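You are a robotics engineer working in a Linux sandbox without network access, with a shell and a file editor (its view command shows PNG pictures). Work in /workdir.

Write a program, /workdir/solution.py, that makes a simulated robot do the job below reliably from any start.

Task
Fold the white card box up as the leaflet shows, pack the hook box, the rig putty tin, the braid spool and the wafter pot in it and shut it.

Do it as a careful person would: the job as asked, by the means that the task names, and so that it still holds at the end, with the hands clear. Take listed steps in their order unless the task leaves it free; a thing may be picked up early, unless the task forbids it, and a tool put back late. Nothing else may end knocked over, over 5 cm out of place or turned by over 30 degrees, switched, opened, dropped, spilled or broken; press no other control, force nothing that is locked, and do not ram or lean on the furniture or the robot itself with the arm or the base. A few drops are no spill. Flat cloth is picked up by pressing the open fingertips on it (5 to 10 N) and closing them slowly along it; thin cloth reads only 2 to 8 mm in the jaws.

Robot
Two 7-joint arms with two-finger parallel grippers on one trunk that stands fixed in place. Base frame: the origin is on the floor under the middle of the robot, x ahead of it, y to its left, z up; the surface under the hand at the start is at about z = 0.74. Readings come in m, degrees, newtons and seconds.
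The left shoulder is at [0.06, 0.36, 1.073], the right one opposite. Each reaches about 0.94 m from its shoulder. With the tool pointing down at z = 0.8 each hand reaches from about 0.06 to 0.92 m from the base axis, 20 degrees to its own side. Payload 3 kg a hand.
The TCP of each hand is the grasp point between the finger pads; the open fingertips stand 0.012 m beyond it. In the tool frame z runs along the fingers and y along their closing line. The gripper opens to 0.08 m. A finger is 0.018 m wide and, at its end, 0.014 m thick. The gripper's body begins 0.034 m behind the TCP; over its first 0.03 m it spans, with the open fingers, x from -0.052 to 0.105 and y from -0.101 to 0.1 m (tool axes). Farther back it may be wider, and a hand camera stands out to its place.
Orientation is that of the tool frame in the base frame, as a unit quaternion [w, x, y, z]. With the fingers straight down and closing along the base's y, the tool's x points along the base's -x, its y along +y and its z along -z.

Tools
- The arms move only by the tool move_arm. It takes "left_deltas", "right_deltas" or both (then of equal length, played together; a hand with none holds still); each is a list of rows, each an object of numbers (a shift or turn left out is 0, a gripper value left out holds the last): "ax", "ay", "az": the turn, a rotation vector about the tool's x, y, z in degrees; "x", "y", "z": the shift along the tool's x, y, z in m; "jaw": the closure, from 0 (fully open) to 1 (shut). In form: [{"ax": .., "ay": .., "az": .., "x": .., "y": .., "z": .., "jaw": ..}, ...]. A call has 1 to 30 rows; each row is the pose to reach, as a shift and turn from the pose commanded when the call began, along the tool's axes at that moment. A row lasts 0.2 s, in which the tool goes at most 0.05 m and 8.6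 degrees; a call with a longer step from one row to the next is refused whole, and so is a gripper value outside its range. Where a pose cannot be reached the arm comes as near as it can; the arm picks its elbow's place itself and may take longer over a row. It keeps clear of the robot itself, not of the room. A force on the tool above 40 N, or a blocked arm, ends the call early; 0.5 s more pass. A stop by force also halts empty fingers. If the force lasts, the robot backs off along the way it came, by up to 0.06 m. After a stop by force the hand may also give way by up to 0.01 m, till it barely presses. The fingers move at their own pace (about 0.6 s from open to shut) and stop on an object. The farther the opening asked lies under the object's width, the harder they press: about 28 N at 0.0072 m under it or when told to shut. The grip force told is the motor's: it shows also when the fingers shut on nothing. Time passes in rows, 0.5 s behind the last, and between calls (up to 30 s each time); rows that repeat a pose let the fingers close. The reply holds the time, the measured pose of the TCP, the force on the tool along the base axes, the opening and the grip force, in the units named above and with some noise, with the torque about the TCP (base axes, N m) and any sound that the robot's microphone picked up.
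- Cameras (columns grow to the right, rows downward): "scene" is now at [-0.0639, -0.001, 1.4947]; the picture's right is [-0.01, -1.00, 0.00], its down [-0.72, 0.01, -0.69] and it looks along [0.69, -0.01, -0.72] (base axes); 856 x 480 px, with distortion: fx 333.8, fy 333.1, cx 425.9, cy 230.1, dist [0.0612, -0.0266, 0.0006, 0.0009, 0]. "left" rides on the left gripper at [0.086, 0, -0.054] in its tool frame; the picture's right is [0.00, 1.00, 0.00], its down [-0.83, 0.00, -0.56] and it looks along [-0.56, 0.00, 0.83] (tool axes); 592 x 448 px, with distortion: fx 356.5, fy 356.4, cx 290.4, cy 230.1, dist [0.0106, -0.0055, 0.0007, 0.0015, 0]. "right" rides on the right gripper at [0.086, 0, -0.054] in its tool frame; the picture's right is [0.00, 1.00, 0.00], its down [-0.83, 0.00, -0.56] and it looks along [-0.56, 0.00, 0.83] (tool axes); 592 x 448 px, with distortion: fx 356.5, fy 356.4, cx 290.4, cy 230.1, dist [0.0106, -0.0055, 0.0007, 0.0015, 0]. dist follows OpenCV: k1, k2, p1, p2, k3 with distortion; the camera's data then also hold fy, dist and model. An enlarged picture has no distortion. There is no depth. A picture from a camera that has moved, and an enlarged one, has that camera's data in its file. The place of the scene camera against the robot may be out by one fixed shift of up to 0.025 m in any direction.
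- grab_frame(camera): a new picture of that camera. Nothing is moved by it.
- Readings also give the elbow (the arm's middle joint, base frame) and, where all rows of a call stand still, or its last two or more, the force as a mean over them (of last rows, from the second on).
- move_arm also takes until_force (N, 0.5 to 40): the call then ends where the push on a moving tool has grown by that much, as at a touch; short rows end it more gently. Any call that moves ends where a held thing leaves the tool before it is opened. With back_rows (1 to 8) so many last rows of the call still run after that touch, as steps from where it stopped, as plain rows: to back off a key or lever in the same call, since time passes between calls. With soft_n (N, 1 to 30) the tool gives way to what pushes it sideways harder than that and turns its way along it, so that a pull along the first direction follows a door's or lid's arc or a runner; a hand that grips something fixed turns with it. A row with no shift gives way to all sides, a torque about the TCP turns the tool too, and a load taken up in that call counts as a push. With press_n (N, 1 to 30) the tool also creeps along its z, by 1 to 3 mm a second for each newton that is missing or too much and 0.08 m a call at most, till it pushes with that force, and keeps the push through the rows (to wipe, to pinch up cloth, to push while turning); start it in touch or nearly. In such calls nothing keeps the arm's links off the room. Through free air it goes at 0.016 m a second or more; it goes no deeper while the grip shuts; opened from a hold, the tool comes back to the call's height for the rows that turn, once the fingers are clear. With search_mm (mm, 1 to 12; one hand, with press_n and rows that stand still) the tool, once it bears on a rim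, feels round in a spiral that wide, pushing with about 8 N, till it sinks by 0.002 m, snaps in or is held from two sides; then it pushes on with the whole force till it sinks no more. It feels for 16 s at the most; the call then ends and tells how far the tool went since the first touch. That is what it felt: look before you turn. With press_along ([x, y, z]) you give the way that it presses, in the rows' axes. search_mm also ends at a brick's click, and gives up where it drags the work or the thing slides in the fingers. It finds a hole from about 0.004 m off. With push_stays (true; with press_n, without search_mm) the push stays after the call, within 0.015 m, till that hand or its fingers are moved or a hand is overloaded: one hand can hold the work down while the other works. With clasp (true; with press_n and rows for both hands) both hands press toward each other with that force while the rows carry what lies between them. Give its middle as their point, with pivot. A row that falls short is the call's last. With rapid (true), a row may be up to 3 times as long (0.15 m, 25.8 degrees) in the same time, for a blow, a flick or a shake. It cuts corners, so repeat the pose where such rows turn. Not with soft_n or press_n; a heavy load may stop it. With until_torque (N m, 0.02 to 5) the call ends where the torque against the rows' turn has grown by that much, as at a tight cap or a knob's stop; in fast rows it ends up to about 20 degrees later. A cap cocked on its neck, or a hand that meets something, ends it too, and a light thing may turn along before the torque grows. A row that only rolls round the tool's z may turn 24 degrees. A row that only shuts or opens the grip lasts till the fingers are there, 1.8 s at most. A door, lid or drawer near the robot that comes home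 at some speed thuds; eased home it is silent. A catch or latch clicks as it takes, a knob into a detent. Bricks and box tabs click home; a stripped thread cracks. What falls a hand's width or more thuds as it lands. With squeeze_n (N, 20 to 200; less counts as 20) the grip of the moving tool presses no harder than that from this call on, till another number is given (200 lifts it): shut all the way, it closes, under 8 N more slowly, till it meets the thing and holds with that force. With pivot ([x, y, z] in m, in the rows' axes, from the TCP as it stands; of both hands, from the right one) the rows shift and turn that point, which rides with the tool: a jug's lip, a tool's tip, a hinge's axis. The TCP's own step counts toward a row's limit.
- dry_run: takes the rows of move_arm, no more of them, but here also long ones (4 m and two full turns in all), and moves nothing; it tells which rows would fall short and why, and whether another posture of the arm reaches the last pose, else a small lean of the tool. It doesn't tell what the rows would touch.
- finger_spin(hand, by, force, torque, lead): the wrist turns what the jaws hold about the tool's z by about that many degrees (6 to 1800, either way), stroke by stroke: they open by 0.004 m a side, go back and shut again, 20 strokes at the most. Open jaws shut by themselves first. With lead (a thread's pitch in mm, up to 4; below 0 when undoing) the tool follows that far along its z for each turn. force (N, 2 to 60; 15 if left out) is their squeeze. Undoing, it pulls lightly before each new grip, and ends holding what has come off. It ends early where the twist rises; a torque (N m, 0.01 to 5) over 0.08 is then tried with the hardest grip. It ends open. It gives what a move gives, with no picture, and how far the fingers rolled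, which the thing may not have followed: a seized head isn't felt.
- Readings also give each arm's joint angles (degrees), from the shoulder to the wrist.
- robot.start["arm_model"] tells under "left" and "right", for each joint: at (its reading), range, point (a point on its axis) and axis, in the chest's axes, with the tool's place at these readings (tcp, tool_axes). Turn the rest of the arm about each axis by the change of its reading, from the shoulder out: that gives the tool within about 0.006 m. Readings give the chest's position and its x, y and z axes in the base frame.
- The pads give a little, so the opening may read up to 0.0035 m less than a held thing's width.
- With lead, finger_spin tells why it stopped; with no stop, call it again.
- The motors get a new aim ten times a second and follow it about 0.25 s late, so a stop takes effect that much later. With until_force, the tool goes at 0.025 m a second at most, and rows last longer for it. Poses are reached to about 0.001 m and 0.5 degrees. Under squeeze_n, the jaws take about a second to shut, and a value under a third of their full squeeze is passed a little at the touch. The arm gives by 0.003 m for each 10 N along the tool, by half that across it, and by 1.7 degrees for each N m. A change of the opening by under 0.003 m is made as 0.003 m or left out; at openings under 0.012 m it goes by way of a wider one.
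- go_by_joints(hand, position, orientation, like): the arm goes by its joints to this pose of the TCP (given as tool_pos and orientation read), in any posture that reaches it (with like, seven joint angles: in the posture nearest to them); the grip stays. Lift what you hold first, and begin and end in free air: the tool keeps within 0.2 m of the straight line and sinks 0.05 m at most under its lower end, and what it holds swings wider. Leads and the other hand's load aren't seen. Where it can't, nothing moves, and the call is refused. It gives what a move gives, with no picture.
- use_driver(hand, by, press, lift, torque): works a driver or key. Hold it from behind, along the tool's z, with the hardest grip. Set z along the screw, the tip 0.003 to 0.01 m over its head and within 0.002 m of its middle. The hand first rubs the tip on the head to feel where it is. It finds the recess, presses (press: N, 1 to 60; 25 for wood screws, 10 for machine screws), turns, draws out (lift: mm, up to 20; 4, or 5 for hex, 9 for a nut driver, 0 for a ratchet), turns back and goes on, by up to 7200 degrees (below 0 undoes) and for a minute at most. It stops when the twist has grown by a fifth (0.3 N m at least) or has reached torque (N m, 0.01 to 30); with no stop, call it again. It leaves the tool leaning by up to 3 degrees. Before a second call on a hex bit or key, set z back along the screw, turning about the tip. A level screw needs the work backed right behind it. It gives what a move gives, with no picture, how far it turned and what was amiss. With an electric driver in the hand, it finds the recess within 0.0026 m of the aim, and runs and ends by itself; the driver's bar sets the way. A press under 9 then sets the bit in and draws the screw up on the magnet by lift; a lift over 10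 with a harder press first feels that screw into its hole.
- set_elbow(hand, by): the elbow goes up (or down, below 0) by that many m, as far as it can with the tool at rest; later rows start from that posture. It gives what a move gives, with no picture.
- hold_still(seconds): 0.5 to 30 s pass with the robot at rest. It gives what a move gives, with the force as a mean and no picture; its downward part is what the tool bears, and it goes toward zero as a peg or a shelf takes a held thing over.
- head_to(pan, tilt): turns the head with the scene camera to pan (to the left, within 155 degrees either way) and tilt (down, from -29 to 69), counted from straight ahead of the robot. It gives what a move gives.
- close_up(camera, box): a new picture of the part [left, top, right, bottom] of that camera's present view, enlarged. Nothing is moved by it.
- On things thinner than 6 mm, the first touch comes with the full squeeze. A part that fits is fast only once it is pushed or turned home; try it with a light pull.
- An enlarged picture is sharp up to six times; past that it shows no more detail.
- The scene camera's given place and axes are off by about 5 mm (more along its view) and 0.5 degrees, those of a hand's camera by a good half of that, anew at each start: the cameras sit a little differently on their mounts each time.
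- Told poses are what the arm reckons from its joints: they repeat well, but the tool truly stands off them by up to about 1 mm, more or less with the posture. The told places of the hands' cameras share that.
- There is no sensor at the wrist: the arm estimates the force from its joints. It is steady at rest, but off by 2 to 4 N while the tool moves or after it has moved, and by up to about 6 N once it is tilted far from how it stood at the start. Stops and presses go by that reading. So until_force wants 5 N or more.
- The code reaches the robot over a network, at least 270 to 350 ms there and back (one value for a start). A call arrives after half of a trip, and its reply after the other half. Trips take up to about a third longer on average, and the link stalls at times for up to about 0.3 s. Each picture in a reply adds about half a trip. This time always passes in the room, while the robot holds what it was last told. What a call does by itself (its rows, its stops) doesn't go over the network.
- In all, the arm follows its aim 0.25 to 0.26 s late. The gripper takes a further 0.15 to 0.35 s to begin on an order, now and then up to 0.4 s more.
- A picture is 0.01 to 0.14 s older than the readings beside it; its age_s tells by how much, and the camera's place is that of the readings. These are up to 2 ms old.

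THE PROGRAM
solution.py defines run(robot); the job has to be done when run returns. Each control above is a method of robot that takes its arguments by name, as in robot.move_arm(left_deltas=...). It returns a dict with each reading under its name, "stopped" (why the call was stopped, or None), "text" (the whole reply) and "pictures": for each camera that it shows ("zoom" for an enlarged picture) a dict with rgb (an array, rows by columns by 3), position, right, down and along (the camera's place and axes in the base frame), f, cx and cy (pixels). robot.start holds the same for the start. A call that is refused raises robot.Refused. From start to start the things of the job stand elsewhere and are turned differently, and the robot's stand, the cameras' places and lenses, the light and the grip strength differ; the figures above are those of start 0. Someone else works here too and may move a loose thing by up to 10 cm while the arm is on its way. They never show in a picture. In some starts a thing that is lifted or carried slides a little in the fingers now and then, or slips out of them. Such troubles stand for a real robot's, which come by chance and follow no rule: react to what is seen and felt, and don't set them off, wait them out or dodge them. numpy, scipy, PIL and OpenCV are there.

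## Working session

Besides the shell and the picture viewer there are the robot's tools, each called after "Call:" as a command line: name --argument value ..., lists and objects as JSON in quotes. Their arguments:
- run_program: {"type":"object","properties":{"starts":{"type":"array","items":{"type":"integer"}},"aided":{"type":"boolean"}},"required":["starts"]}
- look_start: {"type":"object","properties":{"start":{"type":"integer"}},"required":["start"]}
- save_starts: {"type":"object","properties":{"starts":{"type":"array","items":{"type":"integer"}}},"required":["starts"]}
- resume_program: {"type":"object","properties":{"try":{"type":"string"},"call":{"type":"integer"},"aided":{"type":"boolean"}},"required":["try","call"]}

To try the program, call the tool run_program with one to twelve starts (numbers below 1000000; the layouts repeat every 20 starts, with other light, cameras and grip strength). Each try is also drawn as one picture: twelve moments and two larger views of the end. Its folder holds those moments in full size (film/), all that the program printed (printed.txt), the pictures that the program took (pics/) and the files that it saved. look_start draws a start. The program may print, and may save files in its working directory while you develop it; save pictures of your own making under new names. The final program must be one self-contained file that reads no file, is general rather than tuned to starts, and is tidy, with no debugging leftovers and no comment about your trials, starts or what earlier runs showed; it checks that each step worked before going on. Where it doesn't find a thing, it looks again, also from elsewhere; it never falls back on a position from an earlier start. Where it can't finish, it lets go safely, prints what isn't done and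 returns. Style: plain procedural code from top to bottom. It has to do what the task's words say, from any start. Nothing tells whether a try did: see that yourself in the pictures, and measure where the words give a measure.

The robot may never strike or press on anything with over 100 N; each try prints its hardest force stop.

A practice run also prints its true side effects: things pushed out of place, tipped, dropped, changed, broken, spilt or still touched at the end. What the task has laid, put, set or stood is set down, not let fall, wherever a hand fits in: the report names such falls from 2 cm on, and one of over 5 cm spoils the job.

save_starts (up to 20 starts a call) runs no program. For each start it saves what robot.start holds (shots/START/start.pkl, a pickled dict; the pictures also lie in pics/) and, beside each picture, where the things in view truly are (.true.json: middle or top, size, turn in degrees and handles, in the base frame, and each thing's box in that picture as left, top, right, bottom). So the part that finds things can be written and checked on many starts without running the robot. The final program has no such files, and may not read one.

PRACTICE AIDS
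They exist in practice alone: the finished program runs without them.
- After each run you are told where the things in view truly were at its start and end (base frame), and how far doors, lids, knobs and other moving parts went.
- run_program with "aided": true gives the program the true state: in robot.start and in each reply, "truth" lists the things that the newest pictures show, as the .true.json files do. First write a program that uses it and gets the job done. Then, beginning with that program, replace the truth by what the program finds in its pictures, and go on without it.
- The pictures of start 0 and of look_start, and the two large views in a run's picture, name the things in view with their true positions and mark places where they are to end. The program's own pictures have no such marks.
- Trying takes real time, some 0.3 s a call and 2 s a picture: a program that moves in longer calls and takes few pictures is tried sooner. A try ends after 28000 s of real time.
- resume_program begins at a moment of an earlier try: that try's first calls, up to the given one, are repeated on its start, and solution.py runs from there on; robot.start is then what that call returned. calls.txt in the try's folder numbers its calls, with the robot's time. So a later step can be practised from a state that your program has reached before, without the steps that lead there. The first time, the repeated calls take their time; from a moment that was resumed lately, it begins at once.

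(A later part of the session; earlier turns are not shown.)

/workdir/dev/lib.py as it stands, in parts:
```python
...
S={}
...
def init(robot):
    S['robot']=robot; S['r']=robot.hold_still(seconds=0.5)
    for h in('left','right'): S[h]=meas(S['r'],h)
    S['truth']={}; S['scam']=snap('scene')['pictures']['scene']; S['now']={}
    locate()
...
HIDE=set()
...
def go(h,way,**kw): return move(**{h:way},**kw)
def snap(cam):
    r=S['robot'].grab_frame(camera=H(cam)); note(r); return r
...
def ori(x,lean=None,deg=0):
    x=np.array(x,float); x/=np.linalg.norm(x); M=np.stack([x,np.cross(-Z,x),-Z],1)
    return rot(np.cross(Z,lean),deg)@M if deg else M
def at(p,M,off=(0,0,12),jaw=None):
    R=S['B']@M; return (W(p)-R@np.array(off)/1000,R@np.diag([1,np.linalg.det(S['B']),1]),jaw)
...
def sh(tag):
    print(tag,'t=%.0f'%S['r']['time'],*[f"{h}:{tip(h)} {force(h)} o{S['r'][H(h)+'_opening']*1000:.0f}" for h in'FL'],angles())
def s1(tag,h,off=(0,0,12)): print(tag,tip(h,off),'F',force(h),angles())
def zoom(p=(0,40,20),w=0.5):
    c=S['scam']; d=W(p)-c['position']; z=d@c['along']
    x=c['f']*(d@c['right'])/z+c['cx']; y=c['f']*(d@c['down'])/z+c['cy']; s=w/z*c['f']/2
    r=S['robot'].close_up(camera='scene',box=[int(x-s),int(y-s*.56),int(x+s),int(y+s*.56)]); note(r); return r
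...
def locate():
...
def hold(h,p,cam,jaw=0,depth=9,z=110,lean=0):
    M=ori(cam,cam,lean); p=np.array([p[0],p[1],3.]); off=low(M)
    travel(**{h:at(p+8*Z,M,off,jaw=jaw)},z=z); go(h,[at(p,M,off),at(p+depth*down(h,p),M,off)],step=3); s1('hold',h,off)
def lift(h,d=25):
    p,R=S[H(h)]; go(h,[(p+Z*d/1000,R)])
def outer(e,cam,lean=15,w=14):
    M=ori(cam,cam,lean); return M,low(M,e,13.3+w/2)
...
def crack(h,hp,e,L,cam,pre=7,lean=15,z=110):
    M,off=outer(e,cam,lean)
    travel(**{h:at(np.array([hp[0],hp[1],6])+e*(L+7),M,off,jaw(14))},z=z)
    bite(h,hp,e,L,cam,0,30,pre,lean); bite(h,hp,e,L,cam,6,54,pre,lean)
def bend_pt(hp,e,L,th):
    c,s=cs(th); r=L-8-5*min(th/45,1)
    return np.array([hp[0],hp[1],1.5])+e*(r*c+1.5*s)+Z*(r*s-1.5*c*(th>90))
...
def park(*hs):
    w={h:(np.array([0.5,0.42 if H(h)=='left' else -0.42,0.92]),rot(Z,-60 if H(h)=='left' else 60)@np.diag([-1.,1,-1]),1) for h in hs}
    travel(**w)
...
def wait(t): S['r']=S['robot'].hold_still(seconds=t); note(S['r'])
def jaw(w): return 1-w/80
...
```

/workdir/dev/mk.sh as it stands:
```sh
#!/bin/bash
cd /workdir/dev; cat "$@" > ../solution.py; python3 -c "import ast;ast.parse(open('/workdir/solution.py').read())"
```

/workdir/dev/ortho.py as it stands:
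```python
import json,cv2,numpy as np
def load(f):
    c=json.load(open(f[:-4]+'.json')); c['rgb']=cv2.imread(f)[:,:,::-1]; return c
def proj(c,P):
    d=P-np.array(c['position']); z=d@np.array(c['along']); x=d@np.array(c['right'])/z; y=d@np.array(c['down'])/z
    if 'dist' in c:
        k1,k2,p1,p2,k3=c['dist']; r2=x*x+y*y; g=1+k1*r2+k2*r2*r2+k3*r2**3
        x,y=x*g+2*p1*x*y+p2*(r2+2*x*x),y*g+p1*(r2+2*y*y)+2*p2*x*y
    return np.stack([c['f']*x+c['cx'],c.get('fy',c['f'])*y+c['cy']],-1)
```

Call:
resume_program --try "036_start0" --call 151 --aided true

```text
start 0: the program ran to its end; ended at 381 s after 15 calls; force stops 0; side effects: none; picture: runs/037_start0/film.png
truly, at the start (base frame, m): white card box middle [0.614, 0.031, 0.741], turned 167.0 degrees; hook box middle [0.766, -0.426, 0.749], turned 150.0 degrees; white card box inside top [0.614, 0.029, 0.743], turned 167.0 degrees; rig putty tin middle [0.815, -0.316, 0.749], turned 7.0 degrees; braid spool middle [0.492, 0.287, 0.749], turned -140.0 degrees; wafter pot middle [0.818, 0.241, 0.753], turned 23.0 degrees; white card box right front ear middle [0.521, 0.173, 0.741], turned to -0.0 degrees (shut 90.0, open 0.0); white card box right side middle [0.494, 0.059, 0.741], turned to 0.0 degrees (shut 90.0, open 0.0); white card box wall top middle [0.648, 0.175, 0.741], turned to -0.0 degrees (shut 90.0, open 0.0); white card box front wall middle [0.641, 0.146, 0.741], turned to -0.0 degrees (shut 90.0, open 0.0); white card box inner wall middle [0.655, 0.204, 0.741], turned to -0.0 degrees (shut 90.0, open 0.0); white card box left lid wing middle [0.67, -0.223, 0.741], turned to 0.0 degrees (shut 90.0, open 0.0); white card box lid middle [0.561, -0.194, 0.741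], turned to 0.0 degrees (shut 90.0, open 0.0); white card box lid flap middle [0.536, -0.3, 0.741], turned to 0.0 degrees (shut 90.0, open 0.0); white card box left back ear middle [0.707, -0.112, 0.741], turned to 0.0 degrees (shut 90.0, open 0.0); white card box back wall middle [0.587, -0.084, 0.741], turned to -0.0 degrees (shut 90.0, open 0.0)
truly, at the end (base frame, m): white card box middle [0.477, -0.013, 0.742], turned 177.0 degrees; hook box middle [0.766, -0.426, 0.749], turned 150.0 degrees; white card box inside top [0.477, -0.015, 0.743], turned 177.0 degrees; rig putty tin middle [0.815, -0.316, 0.749], turned 7.0 degrees; braid spool middle [0.492, 0.287, 0.749], turned -140.0 degrees; wafter pot middle [0.818, 0.241, 0.753], turned 23.0 degrees; white card box lid flap middle [0.457, -0.352, 0.742], turned to 0.1 degrees (shut 90.0, open 0.0); white card box lid middle [0.463, -0.244, 0.742], turned to -0.0 degrees (shut 90.0, open 0.0); white card box left lid wing middle [0.576, -0.254, 0.742], turned to 0.1 degrees (shut 90.0, open 0.0); white card box right lid wing middle [0.351, -0.241, 0.742], turned to 0.1 degrees (shut 90.0, open 0.0); white card box wall top middle [0.485, 0.11, 0.787], turned to 35.3 degrees (shut 90.0, open 0.0); white card box back wall middle [0.47, -0.131, 0.742], turned to 0.0 degrees (shut 90.0, open 0.0); white card box left back ear middle [0.541, -0.108, 0.77], turned to 84.1 degrees (shut 90.0, open 0.0); white card box inner wall middle [0.483, 0.086, 0.8], turned to 70.5 degrees (shut 90.0, open 0.0); white card box front wall middle [0.484, 0.094, 0.763], turned to 52.8 degrees (shut 90.0, open 0.0); white card box right back ear middle [0.403, -0.1, 0.769], turned to 83.7 degrees (shut 90.0, open 0.0)
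truly, parts that move: white card box right front ear turns from 90 (shut) to 0 (open) degrees: -0 at the start, -0 to 106.2 on the way, 85.3 at the end; white card box right side turns from 90 (shut) to 0 (open) degrees: 0 at the start, 0 to 87.9 on the way, 87.2 at the end; white card box wall top turns from 90 (shut) to 0 (open) degrees: -0 at the start, -0 to 64.4 on the way, 35.3 at the end; white card box front wall turns from 90 (shut) to 0 (open) degrees: -0 at the start, -0 to 91.9 on the way, 52.8 at the end; white card box inner wall turns from 90 (shut) to 0 (open) degrees: -0 at the start, -0 to 119.7 on the way, 70.5 at the end; white card box left lid wing turns from 90 (shut) to 0 (open) degrees: 0 at the start, 0 to 0.1 on the way, 0.1 at the end; white card box lid turns from 90 (shut) to 0 (open) degrees: 0 at the start, 0 to 5 on the way, -0 at the end; white card box lid flap turns from 90 (shut) to 0 (open) degrees: 0 at the start, 0 to 0.1 on the way, 0.1 at the end
ion: [0.001, -0.685, 0.729, -0.001]
right_wrist_force: [0.7, 0.0, 0.1]
right_mean force: [2.9, -1.23, 18.1]
right_ft_torque: [0.33, 0.28, 0.39]
right_opening: 0.0798
right_gripper_force: 0.1
right_joint angles: [18.5, 23.9, 1.1, 147.0, -3.2, 9.0, -63.7]
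right_elbow: [0.2519, -0.2941, 1.328]
left joints allow a turn about the tool's z of: [280.0, -130.0]
chest position: [-0.0002, -0.0001, 1.073]
chest axes: [[1.0, 0.0, 0.0001], [0.0, 1.0, 0.0], [-0.0001, 0.0, 1.0]]
head pan, tilt: [-0.6, 46.2]
stopped in row 3 (left hand): the held thing left the tool; the commanded pose is now the measured one
moved [0. 0.] yaw 0.0
RESYNC left [ 0.2 -0.   1.1] stopped in row 3 (left hand): the held thing left the tool; the commanded pose is now the measured one []
12 t=367 F:[ -0.2 -88.   28.1] [0.8 2.  0.5] o12 L:[ -0.1 201.    3.2] [-0.6  0.4 -0.6] o80 fw=90 iw=114 lfe=90 rfe=90 wt=59
2.1
8 t=368 F:[ -0.4 -88.2  28. ] [1.4 1.3 3. ] o9 L:[ -0.1 200.9   3.3] [-0.5  0.4 -0.7] o80 fw=90 iw=120 lfe=90 rfe=90 wt=60
24.5
0 t=370 F:[ -0.5 -88.1  28. ] [2.  1.4 2.3] o9 L:[ -0.1 200.9   3.3] [-0.4  0.3 -0.2] o80 fw=90 iw=120 lfe=90 rfe=90 wt=60
27.6
0 t=372 F:[ -0.6 -88.1  28. ] [2.  1.1 5.4] o9 L:[ -0.2 200.9   3.3] [-0.7  0.2 -0.6] o80 fw=90 iw=120 lfe=90 rfe=90 wt=60
27.6
open t=374 F:[ -0.6 -87.8  27.6] [1.7 2.6 1.6] o30 L:[ -0.1 200.9   3.2] [-0.7  0.3 -0.9] o80 fw=88 iw=103 ls=88 rfe=89 rs=88 wt=51
 t=381 F:[   4.1 -429.1  167.4] [-0.2  1.2  0.4] o0 L:[-45.1 409.1 168.4] [-1.  1. -1.] o0 fw=53 iw=70 rfe=85 wt=35
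moved [0.7 4.5] yaw 0.1
```

```bash
cd /workdir; cat > dev/e21.py <<'EOF'

def main(robot):
    init(robot); zoom(); locate(); HIDE.update(('lbe','rbe'))
    M=ori(U); u=0
    def G(z,k):
        try: go('F',[at((u,-88,z),M,jaw=jaw(k))]*3)
        except Stop: pass
        sh((z,k)); print(S['r']['left_gripper_force'])
    G(27,11); G(27,11)
    for z in(24,21,18,15,13,11,9,7): G(z,11)
    zoom((0,-80,40),0.3); snap('F')
    go('F',[at((u,-88,12),M,jaw=jaw(30))]*4); sh('open'); lift('F',60); park('F','L'); zoom((0,-40,40),0.35); sh(''); locate()
EOF
dev/mk.sh lib.py e21.py
```

```text
(no output)
```

Call:
resume_program --try "036_start0" --call 148 --aided true

```text
start 0: the program ran to its end; ended at 384 s after 21 calls; force stops 0; side effects: none; picture: runs/038_start0/film.png
truly, at the start (base frame, m): white card box middle [0.614, 0.031, 0.741], turned 167.0 degrees; hook box middle [0.766, -0.426, 0.749], turned 150.0 degrees; white card box inside top [0.614, 0.029, 0.743], turned 167.0 degrees; rig putty tin middle [0.815, -0.316, 0.749], turned 7.0 degrees; braid spool middle [0.492, 0.287, 0.749], turned -140.0 degrees; wafter pot middle [0.818, 0.241, 0.753], turned 23.0 degrees; white card box right front ear middle [0.521, 0.173, 0.741], turned to -0.0 degrees (shut 90.0, open 0.0); white card box right side middle [0.494, 0.059, 0.741], turned to 0.0 degrees (shut 90.0, open 0.0); white card box wall top middle [0.648, 0.175, 0.741], turned to -0.0 degrees (shut 90.0, open 0.0); white card box front wall middle [0.641, 0.146, 0.741], turned to -0.0 degrees (shut 90.0, open 0.0); white card box inner wall middle [0.655, 0.204, 0.741], turned to -0.0 degrees (shut 90.0, open 0.0); white card box left lid wing middle [0.67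, -0.223, 0.741], turned to 0.0 degrees (shut 90.0, open 0.0); white card box lid middle [0.561, -0.194, 0.741], turned to 0.0 degrees (shut 90.0, open 0.0); white card box lid flap middle [0.536, -0.3, 0.741], turned to 0.0 degrees (shut 90.0, open 0.0); white card box left back ear middle [0.707, -0.112, 0.741], turned to 0.0 degrees (shut 90.0, open 0.0); white card box back wall middle [0.587, -0.084, 0.741], turned to -0.0 degrees (shut 90.0, open 0.0)
truly, at the end (base frame, m): white card box middle [0.477, -0.016, 0.742], turned 177.0 degrees; hook box middle [0.766, -0.426, 0.749], turned 150.0 degrees; white card box inside top [0.477, -0.018, 0.743], turned 177.0 degrees; rig putty tin middle [0.815, -0.316, 0.749], turned 7.0 degrees; braid spool middle [0.492, 0.287, 0.749], turned -140.0 degrees; wafter pot middle [0.818, 0.241, 0.753], turned 23.0 degrees; white card box lid flap middle [0.457, -0.355, 0.742], turned to 0.1 degrees (shut 90.0, open 0.0); white card box lid middle [0.463, -0.247, 0.741], turned to 0.0 degrees (shut 90.0, open 0.0); white card box left lid wing middle [0.576, -0.257, 0.742], turned to 0.1 degrees (shut 90.0, open 0.0); white card box right lid wing middle [0.351, -0.244, 0.742], turned to 0.1 degrees (shut 90.0, open 0.0); white card box back wall middle [0.47, -0.134, 0.742], turned to -0.0 degrees (shut 90.0, open 0.0); white card box wall top middle [0.484, 0.107, 0.787], turned to 35.3 degrees (shut 90.0, open 0.0); white card box left back ear middle [0.54, -0.111, 0.77], turned to 84.1 degrees (shut 90.0, open 0.0); white card box inner wall middle [0.483, 0.083, 0.801], turned to 68.6 degrees (shut 90.0, open 0.0); white card box right back ear middle [0.403, -0.103, 0.769], turned to 83.6 degrees (shut 90.0, open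 0.0); white card box front wall middle [0.483, 0.091, 0.763], turned to 52.8 degrees (shut 90.0, open 0.0)
truly, parts that move: white card box right front ear turns from 90 (shut) to 0 (open) degrees: -0 at the start, -0 to 106.2 on the way, 85.3 at the end; white card box right side turns from 90 (shut) to 0 (open) degrees: 0 at the start, 0 to 87.5 on the way, 87.1 at the end; white card box wall top turns from 90 (shut) to 0 (open) degrees: -0 at the start, -0 to 64.4 on the way, 35.3 at the end; white card box front wall turns from 90 (shut) to 0 (open) degrees: -0 at the start, -0 to 91.9 on the way, 52.8 at the end; white card box inner wall turns from 90 (shut) to 0 (open) degrees: -0 at the start, -0 to 116.3 on the way, 68.6 at the end; white card box left lid wing turns from 90 (shut) to 0 (open) degrees: 0 at the start, 0 to 0.1 on the way, 0.1 at the end; white card box lid turns from 90 (shut) to 0 (open) degrees: 0 at the start, 0 to 3.6 on the way, 0 at the end; white card box lid flap turns from 90 (shut) to 0 (open) degrees: 0 at the start, 0 to 0.1 on the way, 0.1 at the end
moved [0. 0.] yaw 0.0
(27, 11) t=361 F:[  0.2 -88.   26.5] [-0.1  5.2 -0.6] o12 L:[  0.1 199.9   2.9] [-2.1 -1.1 20.3] o80 fw=90 iw=111 lfe=90 rfe=90 wt=64
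6.8
RESYNC left [-0.1  0.4 -0.4] stopped in row 1 (left hand): the held thing left the tool; the commanded pose is now the measured one []
(27, 11) t=362 F:[  0.2 -88.4  26.6] [ 0.3  1.4 -0.8] o12 L:[  0.2 199.9   3.2] [-1.5  0.8  0.3] o80 fw=90 iw=113 lfe=90 rfe=90 wt=62
3.1
(24, 11) t=364 F:[ -0.1 -88.3  25.3] [1.8 0.8 3.6] o12 L:[  0.2 199.9   3.2] [-1.4  1.  -0.2] o80 fw=90 iw=113 lfe=90 rfe=90 wt=62
2.9
(21, 11) t=365 F:[ -0.7 -88.3  22.5] [0.2 1.2 3.4] o11 L:[  0.2 199.8   3.2] [-1.4  0.7 -0.2] o80 fw=90 iw=114 lfe=90 rfe=90 wt=62
2.1
(18, 11) t=367 F:[ -0.7 -88.4  19.3] [-0.3 -1.5  4.4] o12 L:[  0.2 199.8   3.2] [-1.3  0.7 -0.1] o80 fw=90 iw=114 lfe=90 ls=88 rfe=90 wt=61
3.4
(15, 11) t=368 F:[ -0.8 -88.2  16.9] [-0.2 -0.2  3.1] o11 L:[  0.2 199.8   3.2] [-1.1  0.6  0. ] o80 fw=90 iw=115 lfe=90 ls=88 rfe=90 wt=61
1.9
(13, 11) t=370 F:[ -0.7 -88.2  15.1] [-0.1 -2.2  4.1] o12 L:[  0.2 199.8   3.2] [-1.5  0.8 -0.1] o80 fw=90 iw=115 lfe=90 ls=88 rfe=90 wt=61
2.8
(11, 11) t=371 F:[ -0.4 -88.5  12.4] [-0.7  0.1  3.3] o11 L:[  0.2 199.8   3.2] [-1.3  0.7  0.1] o80 fw=90 iw=116 lfe=90 ls=88 rfe=90 wt=60
1.9
(9, 11) t=372 F:[ -0.5 -88.2  12.3] [ 2.5 -2.3  8.2] o12 L:[  0.3 199.8   3.2] [-1.3  0.9 -0.3] o80 fw=90 iw=116 lfe=90 rfe=90 wt=61
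3.0
(7, 11) t=374 F:[ -0.6 -88.2  12.2] [ 4.1 -1.7 12.6] o12 L:[  0.3 199.8   3.2] [-1.4  0.7 -0.5] o80 fw=90 iw=115 lfe=90 rfe=90 wt=62
3.0
open t=376 F:[ -0.3 -88.2  12.7] [ 0.6 -0.1  3.1] o31 L:[  0.3 199.9   3.2] [-1.2  0.8 -0.3] o80 fw=89 iw=106 ls=88 rfe=90 wt=59
 t=384 F:[   4.  -431.   167.8] [ 1.   1.2 -0.4] o0 L:[-45.8 408.6 167.6] [-0.1  0.5 -1. ] o0 fw=53 iw=69 rfe=85 wt=35
moved [1.6 6.3] yaw -0.0
```

```bash
cd /workdir; tail -22 runs/038_start0/calls.txt | tr '\n' ';'; cat > dev/e21.py <<'EOF'

def main(robot):
    init(robot); zoom(); locate(); HIDE.update(('lbe','rbe'))
    M=ori(U); u=0
    def G(z,k):
        try: go('F',[at((u,-88,z),M,jaw=jaw(k))]*3,step=3)
        except Stop: pass
        sh((z,k)); print(S['r']['left_gripper_force'])
    G(20,16); G(14,16); G(8,16); G(2,16); G(2,0); G(2,0); G(-1,0); snap('F')
    G(2,16); G(14,16)
    go('F',[at((u,-88,14),M,jaw=jaw(30))]*4); sh('open'); lift('F',60); park('F','L'); zoom((0,-40,40),0.35); sh(''); locate()
EOF
dev/mk.sh lib.py e21.py
```

```text
148 357.5 s move_arm;149 358.9 s hold_still;150 359.2 s grab_frame;151 359.6 s close_up;152 361.2 s move_arm;153 362.4 s move_arm;154 363.9 s move_arm;155 365.3 s move_arm;156 366.7 s move_arm;157 368.1 s move_arm;158 369.5 s move_arm;159 370.9 s move_arm;160 372.3 s move_arm;161 373.7 s move_arm;162 374.1 s close_up;163 374.6 s grab_frame;164 376.3 s move_arm;165 378.3 s move_arm;166 379.7 s move_arm;167 382.5 s move_arm;168 383.5 s move_arm;169 383.9 s close_up;
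```

Call:
resume_program --try "036_start0" --call 148 --aided true

```text
start 0: the program ran to its end; ended at 385 s after 19 calls; force stops 0; side effects: none; picture: runs/039_start0/film.png
truly, at the start (base frame, m): white card box middle [0.614, 0.031, 0.741], turned 167.0 degrees; hook box middle [0.766, -0.426, 0.749], turned 150.0 degrees; white card box inside top [0.614, 0.029, 0.743], turned 167.0 degrees; rig putty tin middle [0.815, -0.316, 0.749], turned 7.0 degrees; braid spool middle [0.492, 0.287, 0.749], turned -140.0 degrees; wafter pot middle [0.818, 0.241, 0.753], turned 23.0 degrees; white card box right front ear middle [0.521, 0.173, 0.741], turned to -0.0 degrees (shut 90.0, open 0.0); white card box right side middle [0.494, 0.059, 0.741], turned to 0.0 degrees (shut 90.0, open 0.0); white card box wall top middle [0.648, 0.175, 0.741], turned to -0.0 degrees (shut 90.0, open 0.0); white card box front wall middle [0.641, 0.146, 0.741], turned to -0.0 degrees (shut 90.0, open 0.0); white card box inner wall middle [0.655, 0.204, 0.741], turned to -0.0 degrees (shut 90.0, open 0.0); white card box left lid wing middle [0.67, -0.223, 0.741], turned to 0.0 degrees (shut 90.0, open 0.0); white card box lid middle [0.561, -0.194, 0.741], turned to 0.0 degrees (shut 90.0, open 0.0); white card box lid flap middle [0.536, -0.3, 0.741], turned to 0.0 degrees (shut 90.0, open 0.0); white card box left back ear middle [0.707, -0.112, 0.741], turned to 0.0 degrees (shut 90.0, open 0.0); white card box back wall middle [0.587, -0.084, 0.741], turned to -0.0 degrees (shut 90.0, open 0.0)
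truly, at the end (base frame, m): white card box middle [0.478, -0.01, 0.742], turned 177.0 degrees; hook box middle [0.766, -0.426, 0.749], turned 150.0 degrees; white card box inside top [0.478, -0.012, 0.743], turned 177.0 degrees; rig putty tin middle [0.815, -0.316, 0.749], turned 7.0 degrees; braid spool middle [0.492, 0.287, 0.749], turned -140.0 degrees; wafter pot middle [0.818, 0.241, 0.753], turned 23.0 degrees; white card box lid flap middle [0.458, -0.349, 0.742], turned to 0.0 degrees (shut 90.0, open 0.0); white card box lid middle [0.464, -0.241, 0.741], turned to 0.0 degrees (shut 90.0, open 0.0); white card box left lid wing middle [0.577, -0.251, 0.742], turned to 0.1 degrees (shut 90.0, open 0.0); white card box right lid wing middle [0.352, -0.238, 0.742], turned to 0.1 degrees (shut 90.0, open 0.0); white card box back wall middle [0.471, -0.128, 0.741], turned to -0.0 degrees (shut 90.0, open 0.0); white card box left back ear middle [0.54, -0.105, 0.769], turned to 84.5 degrees (shut 90.0, open 0.0); white card box wall top middle [0.483, 0.078, 0.795], turned to 83.3 degrees (shut 90.0, open 0.0); white card box right back ear middle [0.405, -0.097, 0.769], turned to 84.0 degrees (shut 90.0, open 0.0); white card box front wall middle [0.484, 0.081, 0.768], turned to 89.5 degrees (shut 90.0, open 0.0); white card box inner wall middle [0.483, 0.074, 0.769], turned to 95.9 degrees (shut 90.0, open 0.0)
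truly, parts that move: white card box right front ear turns from 90 (shut) to 0 (open) degrees: -0 at the start, -0 to 90 on the way, 89.6 at the end; white card box right side turns from 90 (shut) to 0 (open) degrees: 0 at the start, 0 to 89 on the way, 89 at the end; white card box wall top turns from 90 (shut) to 0 (open) degrees: -0 at the start, -0 to 83.3 on the way, 83.3 at the end; white card box front wall turns from 90 (shut) to 0 (open) degrees: -0 at the start, -0 to 90.4 on the way, 89.5 at the end; white card box inner wall turns from 90 (shut) to 0 (open) degrees: -0 at the start, -0 to 110.9 on the way, 95.9 at the end; white card box left lid wing turns from 90 (shut) to 0 (open) degrees: 0 at the start, 0 to 0.1 on the way, 0.1 at the end; white card box lid turns from 90 (shut) to 0 (open) degrees: 0 at the start, 0 to 0.4 on the way, 0 at the end; white card box lid flap turns from 90 (shut) to 0 (open) degrees: 0 at the start, 0 to 0 on the way, 0 at the end
moved [0. 0.] yaw 0.0
(20, 16) t=362 F:[ -0.4 -87.4  21. ] [0.3 5.  3.1] o15 L:[ -0.2 199.9   3. ] [-3.2  0.9 18. ] o80 fw=90 iw=108 ls=88 rfe=90 rs=88 wt=64
2.3
(14, 16) t=364 F:[ -0.5 -88.3  14.3] [1.1 3.4 2.1] o14 L:[ -0.2 199.9   2.9] [-2.9  0.5 18. ] o80 fw=90 iw=111 ls=88 rfe=90 rs=88 wt=64
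1.7
(8, 16) t=365 F:[ -0.6 -87.9  12. ] [ 3.4  3.3 10.6] o14 L:[ -0.2 199.9   3. ] [-3.4  1.  17.8] o80 fw=90 iw=109 ls=88 rfe=90 rs=88 wt=66
0.6
(2, 16) t=367 F:[ -0.7 -87.6  11.5] [ 5.5  0.7 22.8] o14 L:[ -0.2 199.9   3. ] [-4.2  0.8 17.3] o80 fw=90 iw=105 ls=88 rfe=90 rs=88 wt=70
0.9
(2, 0) t=368 F:[ -1.  -88.8  11.3] [ 6.8 -2.1 26.2] o9 L:[ -0.1 199.9   3. ] [-4.4  0.9 17.1] o80 fw=90 iw=109 ls=88 rfe=90 rs=88 wt=71
28.2
(2, 0) t=370 F:[ -1.  -88.8  11.3] [ 6.6 -2.  26.2] o9 L:[ -0.1 199.9   3. ] [-4.   1.  17.2] o80 fw=90 iw=109 ls=88 rfe=90 rs=88 wt=71
27.7
(-1, 0) t=371 F:[ -1.  -88.8  11.3] [ 8.4 -3.2 31.2] o9 L:[ -0.1 199.9   3. ] [-4.6  0.8 17.1] o80 fw=90 iw=109 ls=88 rfe=90 rs=88 wt=71
27.7
TEXT heard: click, click
(2, 16) t=374 F:[ -0.9 -87.7   9.9] [ 4.4  0.7 20.5] o16 L:[ -0.1 199.9   3. ] [-3.9  0.8 17.2] o80 fw=90 iw=96 ls=89 rfe=90 rs=89 wt=83
0.0
(14, 16) t=376 F:[  0.2 -90.3  13.5] [-0.   0.3 -0.7] o16 L:[ -0.1 199.9   2.9] [-3.1  0.9 17.9] o80 fw=90 iw=96 ls=89 rfe=90 rs=89 wt=83
0.0
open t=378 F:[  0.3 -89.3  13.6] [-0.1  0.5 -0.6] o30 L:[ -0.1 199.9   2.9] [-2.8  1.1 18. ] o80 fw=90 iw=96 ls=89 rfe=90 rs=89 wt=83
 t=385 F:[   3.7 -432.1  167.9] [ 0.5 -0.2 -1.4] o0 L:[-44.  408.5 160.7] [-0.6  0.8 -1. ] o0 fw=90 iw=96 ls=89 rfe=90 wt=83
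moved [0.4 0.2] yaw -0.0
```

```bash
cd /workdir; tail -3 runs/039_start0/calls.txt; cat > dev/e22.py <<'EOF'

def bend2(h,hp,e,L,cam,a,b,lean=15,w=70):
    M,off=outer(e,cam,lean,w)
    go(h,[at(bend_pt(hp,e,L,th),M,off) for th in np.linspace(a,b,int(abs(b-a)/5)+2)],step=5); s1(' bend %.0f'%b,h,off)
def wing(su,peak=162):
    e=U*su
    hold('F',(-45*su,200),-e,depth=9)
    crack('L',(91.9*su,255),e,46,V)
    M,off=outer(e,V,15,70); hp=(89*su,275)
    go('L',[at((148*su,275,5),M,off,jaw(70))]*4)
    bend2('L',hp,e,46,V,0,90); bend2('L',hp,e,46,V,90,peak); wait(6); s1('held','L',off); zoom((0,230,20),0.4); bend2('L',hp,e,46,V,peak,50)
def main(robot):
    init(robot); zoom(); locate(); HIDE.update(('lbe','rbe','fw','iw','wt','ls','rs','lfe','rfe'))
    for su in(1,-1): wing(su); park('F','L'); zoom((0,120,20),0.55); locate(); sh('wing')
EOF
dev/mk.sh lib.py e22.py
```

```text
165 383.8 s move_arm
166 384.8 s move_arm
167 385.1 s close_up
```

Call:
resume_program --try "039_start0" --call 167 --aided true

```text
start 0: the program ran to its end; ended at 403 s after 10 calls; force stops 0; side effects: dp box lid is still touched; picture: runs/040_start0/film.png
truly, at the start (base frame, m): white card box middle [0.614, 0.031, 0.741], turned 167.0 degrees; hook box middle [0.766, -0.426, 0.749], turned 150.0 degrees; white card box inside top [0.614, 0.029, 0.743], turned 167.0 degrees; rig putty tin middle [0.815, -0.316, 0.749], turned 7.0 degrees; braid spool middle [0.492, 0.287, 0.749], turned -140.0 degrees; wafter pot middle [0.818, 0.241, 0.753], turned 23.0 degrees; white card box right front ear middle [0.521, 0.173, 0.741], turned to -0.0 degrees (shut 90.0, open 0.0); white card box right side middle [0.494, 0.059, 0.741], turned to 0.0 degrees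 (shut 90.0, open 0.0); white card box wall top middle [0.648, 0.175, 0.741], turned to -0.0 degrees (shut 90.0, open 0.0); white card box front wall middle [0.641, 0.146, 0.741], turned to -0.0 degrees (shut 90.0, open 0.0); white card box inner wall middle [0.655, 0.204, 0.741], turned to -0.0 degrees (shut 90.0, open 0.0); white card box left lid wing middle [0.67, -0.223, 0.741], turned to 0.0 degrees (shut 90.0, open 0.0); white card box lid middle [0.561, -0.194, 0.741], turned to 0.0 degrees (shut 90.0, open 0.0); white card box lid flap middle [0.536, -0.3, 0.741], turned to 0.0 degrees (shut 90.0, open 0.0); white card box left back ear middle [0.707, -0.112, 0.741], turned to 0.0 degrees (shut 90.0, open 0.0); white card box back wall middle [0.587, -0.084, 0.741], turned to -0.0 degrees (shut 90.0, open 0.0)
truly, at the end (base frame, m): white card box middle [0.478, -0.01, 0.742], turned 177.0 degrees; hook box middle [0.766, -0.426, 0.749], turned 150.0 degrees; white card box inside top [0.478, -0.012, 0.743], turned 177.0 degrees; braid spool middle [0.492, 0.287, 0.749], turned -140.0 degrees; white card box lid middle [0.464, -0.241, 0.741], turned to 0.0 degrees (shut 90.0, open 0.0); white card box back wall middle [0.471, -0.128, 0.741], turned to -0.0 degrees (shut 90.0, open 0.0); white card box left back ear middle [0.54, -0.105, 0.769], turned to 84.5 degrees (shut 90.0, open 0.0); white card box right lid wing middle [0.352, -0.238, 0.742], turned to 0.1 degrees (shut 90.0, open 0.0); white card box lid flap middle [0.458, -0.349, 0.742], turned to 0.0 degrees (shut 90.0, open 0.0); white card box right back ear middle [0.405, -0.097, 0.769], turned to 84.0 degrees (shut 90.0, open 0.0); white card box left side middle [0.575, -0.016, 0.768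], turned to 89.0 degrees (shut 90.0, open 0.0); white card box right side middle [0.381, -0.004, 0.768], turned to 89.0 degrees (shut 90.0, open 0.0); white card box inner wall middle [0.483, 0.074, 0.769], turned to 95.9 degrees (shut 90.0, open 0.0); white card box left front ear middle [0.551, 0.074, 0.769], turned to 89.6 degrees (shut 90.0, open 0.0); white card box wall top middle [0.483, 0.078, 0.795], turned to 83.3 degrees (shut 90.0, open 0.0); white card box front wall middle [0.484, 0.081, 0.768], turned to 89.5 degrees (shut 90.0, open 0.0)
truly, parts that move: white card box right front ear turns from 90 (shut) to 0 (open) degrees: -0 at the start, -0 to 89.6 on the way, 89.6 at the end; white card box right side turns from 90 (shut) to 0 (open) degrees: 0 at the start, 0 to 89 on the way, 89 at the end; white card box wall top turns from 90 (shut) to 0 (open) degrees: -0 at the start, -0 to 83.3 on the way, 83.3 at the end; white card box front wall turns from 90 (shut) to 0 (open) degrees: -0 at the start, -0 to 90.4 on the way, 89.5 at the end; white card box inner wall turns from 90 (shut) to 0 (open) degrees: -0 at the start, -0 to 110.9 on the way, 95.9 at the end; white card box left lid wing turns from 90 (shut) to 0 (open) degrees: 0 at the start, 0 to 0.1 on the way, 0.1 at the end; white card box lid turns from 90 (shut) to 0 (open) degrees: 0 at the start, 0 to 0.4 on the way, 0 at the end; white card box lid flap turns from 90 (shut) to 0 (open) degrees: 0 at the start, 0 to 0 on the way, 0 at the end
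moved [0. 0.] yaw 0.0
hold [-43.9 199.8   2.8] F [-1.5  1.4 12.7] 
RESYNC right [ 19.9 -16.    4.3] None ['right hand out of reach, approached as far as the arm can: row 7 (row 7: joint 4 at its end (1 is at the shoulder); short by 0.026 m and 3.0 degrees)']
STOP t=403 F:[-43.9 199.8   2.8] [-1.4  1.1 13. ] o79 L:[144.3 261.7 114.7] [-0.6  1.2 -1.1] o14
```

```bash
cd /workdir; python3 -c "
import pickle,numpy as np,json
np.set_printoptions(precision=4,suppress=True,linewidth=150)
s=pickle.load(open('shots/0/start.pkl','rb')); print(s.keys())
m=s['arm_model']
for h in m:
    print(h)
    if isinstance(m[h],dict):
        for k,v in m[h].items():
            if isinstance(v,list) and v and isinstance(v[0],dict):
                for j in v: print('  ',j)
            else: print(' ',k,v)
for i in range(20):
    s=pickle.load(open(f'shots/{i}/start.pkl','rb')); m=s['arm_model']
    print(i,s['chest position'],np.array(s['chest axes']).round(2).ravel()[[0,1,2]],s['left_tool_pos'],s['right_tool_pos'],s['head pan, tilt'],np.array(s['pictures']['scene']['position']))
print(s['pictures']['scene'].keys())
"; grep -n "joint\|arm would" -r runs/*/printed.txt | cut -c1-260 | tail -12
```

```text
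dict_keys(['stopped', 'text', 'time', 'left_tool_pos', 'left_orientation', 'left_wrist_force', 'left_ft_torque', 'left_opening', 'left_gripper_force', 'left_joint angles', 'left_elbow', 'right_tool_pos', 'right_orientation', 'right_wrist_force', 'right_ft_torque', 'right_opening', 'right_gripper_force', 'right_joint angles', 'right_elbow', 'chest position', 'chest axes', 'head pan, tilt', 'pictures', 'arm_model'])
left
  at [14.11, -8.51, 6.04, 142.3, 1.29, 46.28, 19.11]
  range [[-164.0, 164.0], [-99.0, 99.0], [-164.0, 164.0], [6.0, 174.0], [-164.0, 164.0], [-33.0, 179.0], [-209.0, 119.0]]
  point [[0.06, 0.36, 0.0], [0.06, 0.36, 0.0], [0.0147, 0.3714, 0.3125], [0.0912, 0.3432, 0.3247], [0.4062, 0.2315, 0.1182], [0.4062, 0.2315, 0.1182], [0.489, 0.2026, 0.011]]
  axis [[0.0, 0.0, -1.0], [0.2438, 0.9698, 0.0], [0.1435, -0.0361, -0.989], [0.3433, 0.9391, 0.0156], [-0.6812, 0.2375, 0.6925], [0.3287, 0.9444, -0.0007], [0.0021, 0.0, 1.0]]
  slides [False, False, False, False, False, False, False]
  tcp [0.4888, 0.2026, -0.089]
  tool_axes [[-1.0, 0.0013, 0.0021], [0.0013, 1.0, 0.0], [-0.0021, 0.0, -1.0]]
right
  at [5.33, 8.64, 3.83, 112.95, -0.67, 58.45, 9.46]
  range [[-164.0, 164.0], [-99.0, 99.0], [-164.0, 164.0], [6.0, 174.0], [-164.0, 164.0], [-33.0, 179.0], [-209.0, 119.0]]
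  point [[0.06, -0.36, 0.0], [0.06, -0.36, 0.0], [0.1073, -0.3556, 0.3124], [0.1878, -0.3425, 0.3001], [0.5532, -0.2826, 0.1693], [0.5532, -0.2826, 0.1693], [0.64, -0.2681, 0.0623]]
  axis [[0.0, 0.0, 1.0], [-0.0929, 0.9957, 0.0], [0.1495, 0.014, 0.9887], [-0.1585, 0.9873, 0.01], [0.8404, 0.1402, -0.5235], [-0.1645, 0.9864, 0.0001], [-0.0003, 0.0, -1.0]]
  slides [False, False, False, False, False, False, False]
  tcp [0.64, -0.2681, -0.0377]
  tool_axes [[-1.0, -0.0001, 0.0003], [-0.0001, 1.0, 0.0], [-0.0003, 0.0, -1.0]]
0 [-0.0001, -0.0001, 1.073] [1. 0. 0.] [0.489, 0.2026, 0.984] [0.64, -0.268, 1.0352] [-0.6, 46.2] [-0.0639 -0.001   1.4947]
1 [0.0001, -0.0001, 1.0729] [1. 0. 0.] [0.4981, 0.2101, 1.0093] [0.5005, -0.1801, 1.0785] [-2.9, 48.4] [-0.0667 -0.0049  1.491 ]
2 [0.0001, -0.0001, 1.0729] [1. 0. 0.] [0.4953, 0.2025, 1.0758] [0.5242, -0.2406, 1.014] [-6.6, 51.5] [-0.0713 -0.0107  1.4858]
3 [-0.0002, -0.0, 1.073] [1. 0. 0.] [0.6024, 0.2928, 0.9743] [0.5534, -0.2632, 1.0321] [0.5, 45.7] [-0.0633  0.0009  1.4956]
4 [-0.0, 0.0001, 1.0729] [1. 0. 0.] [0.5466, 0.1091, 1.0205] [0.5475, -0.3008, 0.9798] [-4.8, 46.2] [-0.0642 -0.0083  1.4948]
5 [0.0002, 0.0001, 1.0728] [1. 0. 0.] [0.5008, 0.1752, 1.0795] [0.5168, -0.2721, 0.9787] [-7.1, 47.8] [-0.0666 -0.0122  1.4919]
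6 [0.0, 0.0, 1.073] [1. 0. 0.] [0.4878, 0.2347, 1.0443] [0.6522, -0.1978, 1.0469] [2.2, 50.9] [-0.0699  0.0036  1.4868]
7 [-0.0001, -0.0002, 1.073] [1. 0. 0.] [0.5669, 0.2062, 1.0482] [0.4573, -0.2864, 1.0153] [-1.9, 42.5] [-0.0598 -0.0035  1.5013]
8 [-0.0001, 0.0002, 1.0729] [1. 0. 0.] [0.5372, 0.2729, 1.0266] [0.6413, -0.1505, 0.9785] [3.9, 46.6] [-0.0646  0.0069  1.4941]
9 [-0.0001, -0.0, 1.073] [1. 0. 0.] [0.5145, 0.1406, 1.0738] [0.5943, -0.3552, 0.9737] [-10.5, 47.2] [-0.0668 -0.018   1.4929]
10 [-0.0002, -0.0, 1.0731] [1. 0. 0.] [0.5386, 0.1328, 1.0368] [0.5907, -0.3254, 1.0389] [-8.4, 49.2] [-0.0686 -0.014   1.4896]
11 [-0.0001, 0.0001, 1.0732] [1. 0. 0.] [0.583, 0.1336, 0.9986] [0.5091, -0.3179, 1.0582] [-15.3, 45.1] [-0.0662 -0.0268  1.4967]
12 [0.0002, 0.0, 1.0729] [1. 0. 0.] [0.5096, 0.1544, 1.0003] [0.5526, -0.3762, 1.0151] [-0.9, 49.3] [-0.0677 -0.0015  1.4895]
13 [0.0002, -0.0001, 1.0729] [1. 0. 0.] [0.5472, 0.1158, 1.0788] [0.6192, -0.2653, 1.0563] [-6.1, 46.3] [-0.0646 -0.0106  1.4946]
14 [0.0, 0.0002, 1.073] [1. 0. 0.] [0.5632, 0.1629, 1.0623] [0.4521, -0.2474, 1.042] [-4.9, 46.9] [-0.0651 -0.0084  1.4935]
15 [-0.0001, -0.0001, 1.073] [1. 0. 0.] [0.5178, 0.2499, 1.0213] [0.494, -0.2042, 1.0661] [-5.5, 44.0] [-0.0618 -0.0098  1.4987]
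16 [-0.0002, -0.0, 1.0731] [1. 0. 0.] [0.4828, 0.0461, 0.9882] [0.4532, -0.3992, 1.0388] [-11.8, 46.1] [-0.0659 -0.0205  1.495 ]
17 [-0.0002, -0.0, 1.0729] [1. 0. 0.] [0.4611, 0.2347, 1.0541] [0.5877, -0.1875, 1.0291] [2.4, 48.9] [-0.0673  0.0041  1.4902]
18 [-0.0, -0.0003, 1.073] [1. 0. 0.] [0.5231, 0.1641, 1.0394] [0.5281, -0.2327, 1.0618] [-3.4, 44.7] [-0.0623 -0.0061  1.4973]
19 [-0.0, 0.0001, 1.0731] [1. 0. 0.] [0.5173, 0.1744, 1.0356] [0.4904, -0.2291, 1.0044] [-8.5, 50.0] [-0.0697 -0.014   1.4882]
dict_keys(['position', 'right', 'down', 'along', 'f', 'cx', 'cy', 'fy', 'dist', 'model', 'age_s', 'rgb'])
runs/002_start0/printed.txt:1:{'stopped': None, 'text': 'time: 0.0\nleft_tool_pos: [0.489, 0.2026, 0.984]\nleft_orientation: [-0.001, 0.001, 1.0, 0.0]\nleft_wrist_force: [0.0, 0.0, 0.0]\nleft_ft_torque: [0.0, 0.0, 0.0]\nleft_opening: 0.08\nleft_gripper_force: 
runs/003_start0/printed.txt:8:left_joint angles: [18.0, 57.0, 8.6, 38.3, 6.8, 115.9, 26.0]
runs/003_start0/printed.txt:16:right_joint angles: [-4.3, -9.8, -5.8, 125.3, -1.1, 64.4, -9.6]
runs/003_start0/printed.txt:18:left joints allow a turn about the tool's z of: [240.0, -100.0]
runs/003_start0/printed.txt:19:right joints allow a turn about the tool's z of: [130.0, -200.0]
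runs/003_start0/printed.txt:23:dict_keys(['stopped', 'text', 'time', 'left_tool_pos', 'left_orientation', 'left_wrist_force', 'left_ft_torque', 'left_opening', 'left_gripper_force', 'left_joint angles', 'left_elbow', 'right_tool_pos', 'right_orientation', 'rig
runs/016_start0/printed.txt:3:TEXT left hand out of reach, approached as far as the arm can: row 1 (row 1: the arm would meet the other arm; short by 0.028 m and 0.0 degrees)
runs/016_start0/printed.txt:5:TEXT left hand out of reach, approached as far as the arm can: row 2 (row 2: the arm would meet the other arm; short by 0.005 m and 0.0 degrees)
runs/030_start0/printed.txt:17:RESYNC left [ 0.4 18.5 15.5] None ['left hand out of reach, approached as far as the arm can: row 1 (row 1: the arm would meet the other arm; short by 0.004 m and 0.0 degrees)']
runs/037_start0/printed.txt:7:right_joint angles: [18.5, 23.9, 1.1, 147.0, -3.2, 9.0, -63.7]
runs/037_start0/printed.txt:9:left joints allow a turn about the tool's z of: [280.0, -130.0]
runs/040_start0/printed.txt:3:RESYNC right [ 19.9 -16.    4.3] None ['right hand out of reach, approached as far as the arm can: row 7 (row 7: joint 4 at its end (1 is at the shoulder); short by 0.026 m and 3.0 degrees)']
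```

```bash
cd /workdir; ls shots/0/pics; cat > dev/orthoall.py <<'EOF'
import sys; sys.path.insert(0,'/workdir/dev')
from ortho import *
import glob
def ortho(c,res=0.0035,x=(0.3,1.1),y=(-0.8,0.8),z=0.74):
    X=np.arange(x[1],x[0],-res); Y=np.arange(y[1],y[0],-res)
    P=np.stack([*np.meshgrid(X,Y,indexing='ij'),np.full((len(X),len(Y)),z)],-1)
    uv=proj(c,P).astype(np.float32)
    return cv2.remap(np.ascontiguousarray(c['rgb']),uv[...,0],uv[...,1],cv2.INTER_LINEAR)
if __name__=='__main__':
    ims=[]
    for i in range(20):
        c=load(glob.glob(f'/workdir/shots/{i}/pics/*scene.png')[0]); im=ortho(c)
        for x in np.arange(0.4,1.1,0.1):
            r=int((1.1-x)/0.0035); im[r,::4]=(255,255,0); cv2.putText(im,'%.1f'%x,(0,r),0,0.35,(255,255,0))
        for y in np.arange(-0.6,0.7,0.2): im[::4,int((0.8-y)/0.0035)]=(255,255,0)
        cv2.putText(im,str(i),(400,20),0,0.7,(255,0,0),2); ims.append(im)
    cv2.imwrite('/tmp/m.png',np.vstack([np.hstack(ims[k*4:k*4+4]) for k in range(5)])[:,:,::-1])
EOF
python3 dev/orthoall.py
```

```text
000_left.json
000_left.png
000_left.true.json
000_right.json
000_right.png
000_right.true.json
000_scene.json
000_scene.png
000_scene.true.json
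```

View /tmp/m.png

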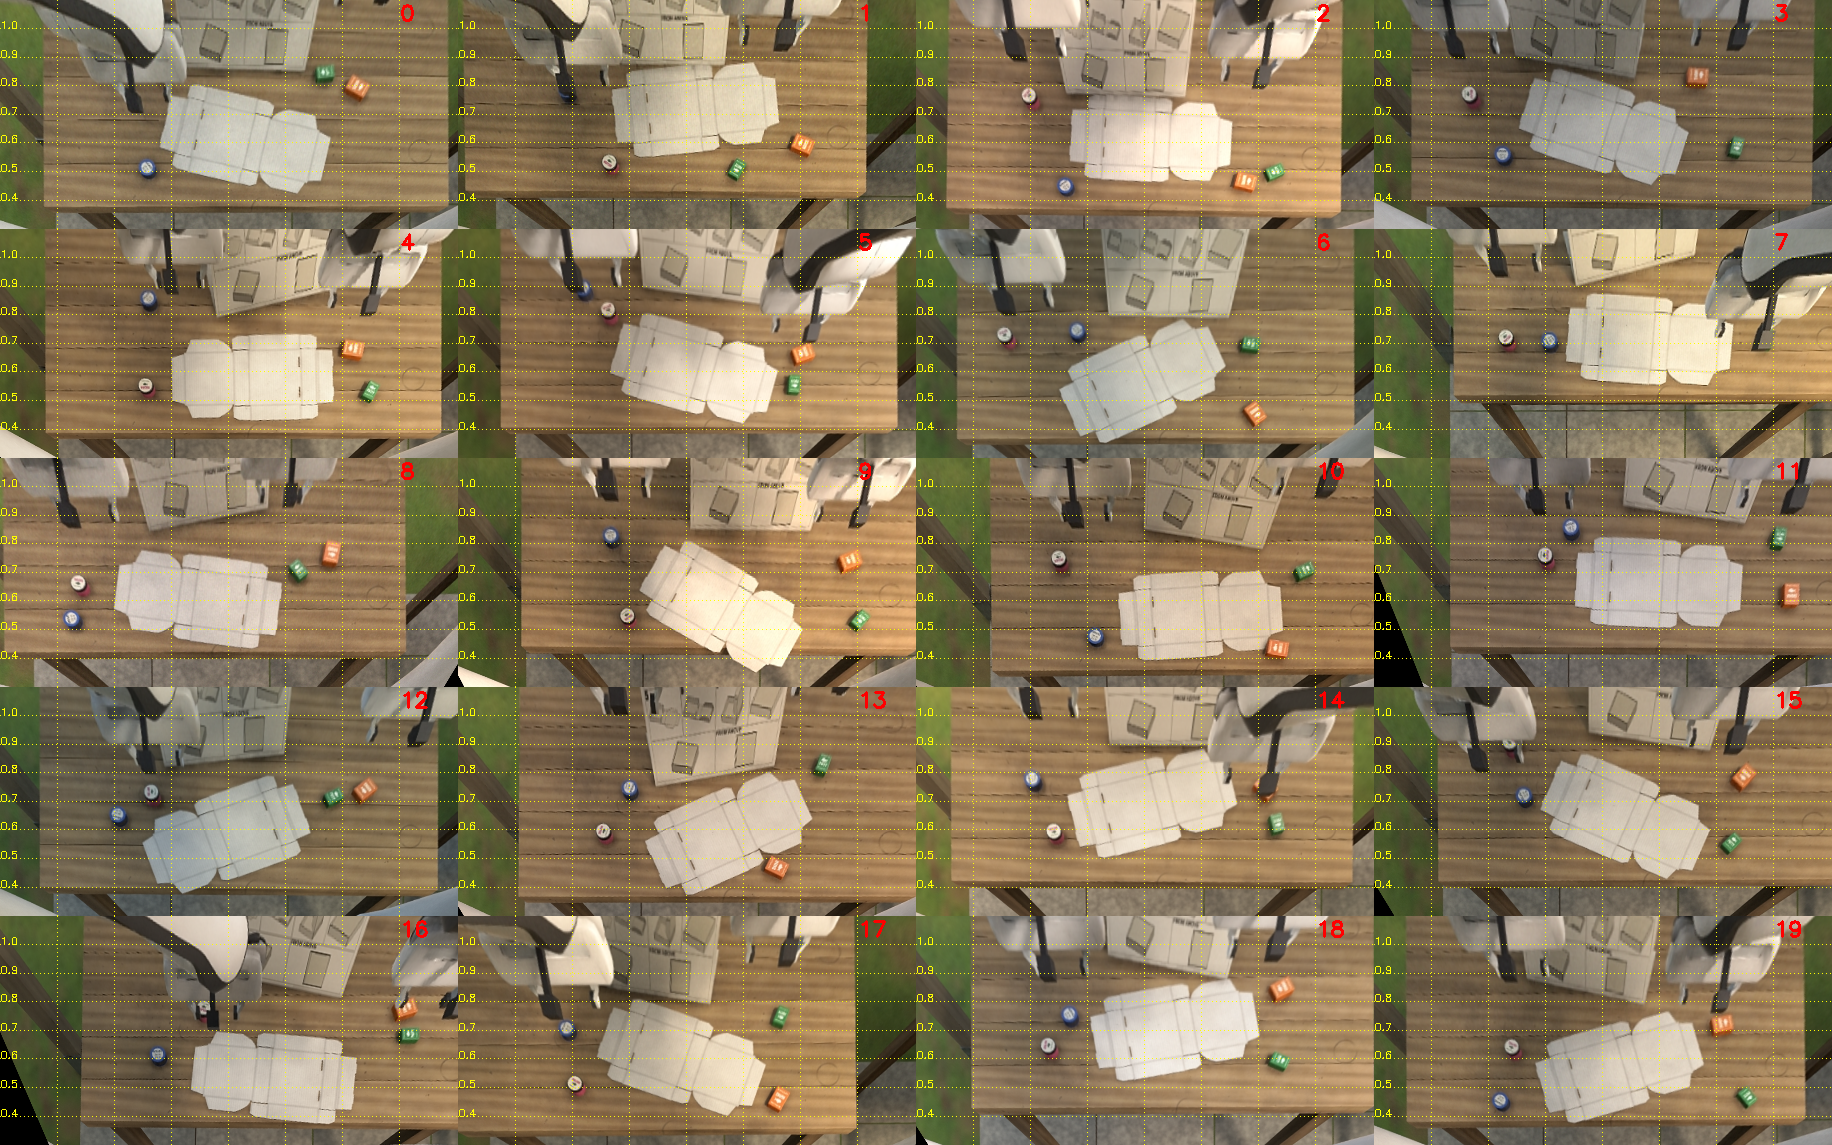

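```bash
cd /workdir; cat > dev/e22.py <<'EOF'

def bend2(h,hp,e,L,cam,a,b,lean=15,w=70):
    M,off=outer(e,cam,lean,w)
    go(h,[at(bend_pt(hp,e,L,th),M,off) for th in np.linspace(a,b,int(abs(b-a)/5)+2)],step=5); s1(' bend %.0f'%b,h,off)
def fold(h,hp,hp2,e,L,cam,lean,peak,w=70):
    crack(h,hp,e,L,cam,lean=lean)
    M,off=outer(e,cam,lean,w); hp2=np.array([*hp2,0.])
    go(h,[at(hp2+e*(L+10)+5*Z,M,off,jaw(w))]*4)
    bend2(h,hp2,e,L,cam,0,90,lean,w); bend2(h,hp2,e,L,cam,90,peak,lean,w); wait(6); sh('held'); zoom((0,230,20),0.4); bend2(h,hp2,e,L,cam,peak,50,lean,w)
    park('F','L'); zoom((0,120,20),0.55); locate(); sh('done')
def main(robot):
    init(robot); zoom(); locate(); HIDE.update(('lbe','rbe','fw','iw','wt','ls','rs','lfe','rfe'))
    hold('L',(-30,275),V,depth=9,lean=15)
    fold('F',(91.9,228),(89,225),U,46,-V,10,162)
    hold('F',(45,200),U,depth=9,lean=-8)
    fold('L',(-91.9,255),(-89,280),-U,46,V,15,162)
    hold('F',(0,195),-V,depth=9,lean=15)
    fold('L',(-38,317.5),(-38,315),V,45,-U,15,172)
EOF
dev/mk.sh lib.py e22.py
```

```text
(no output)
```

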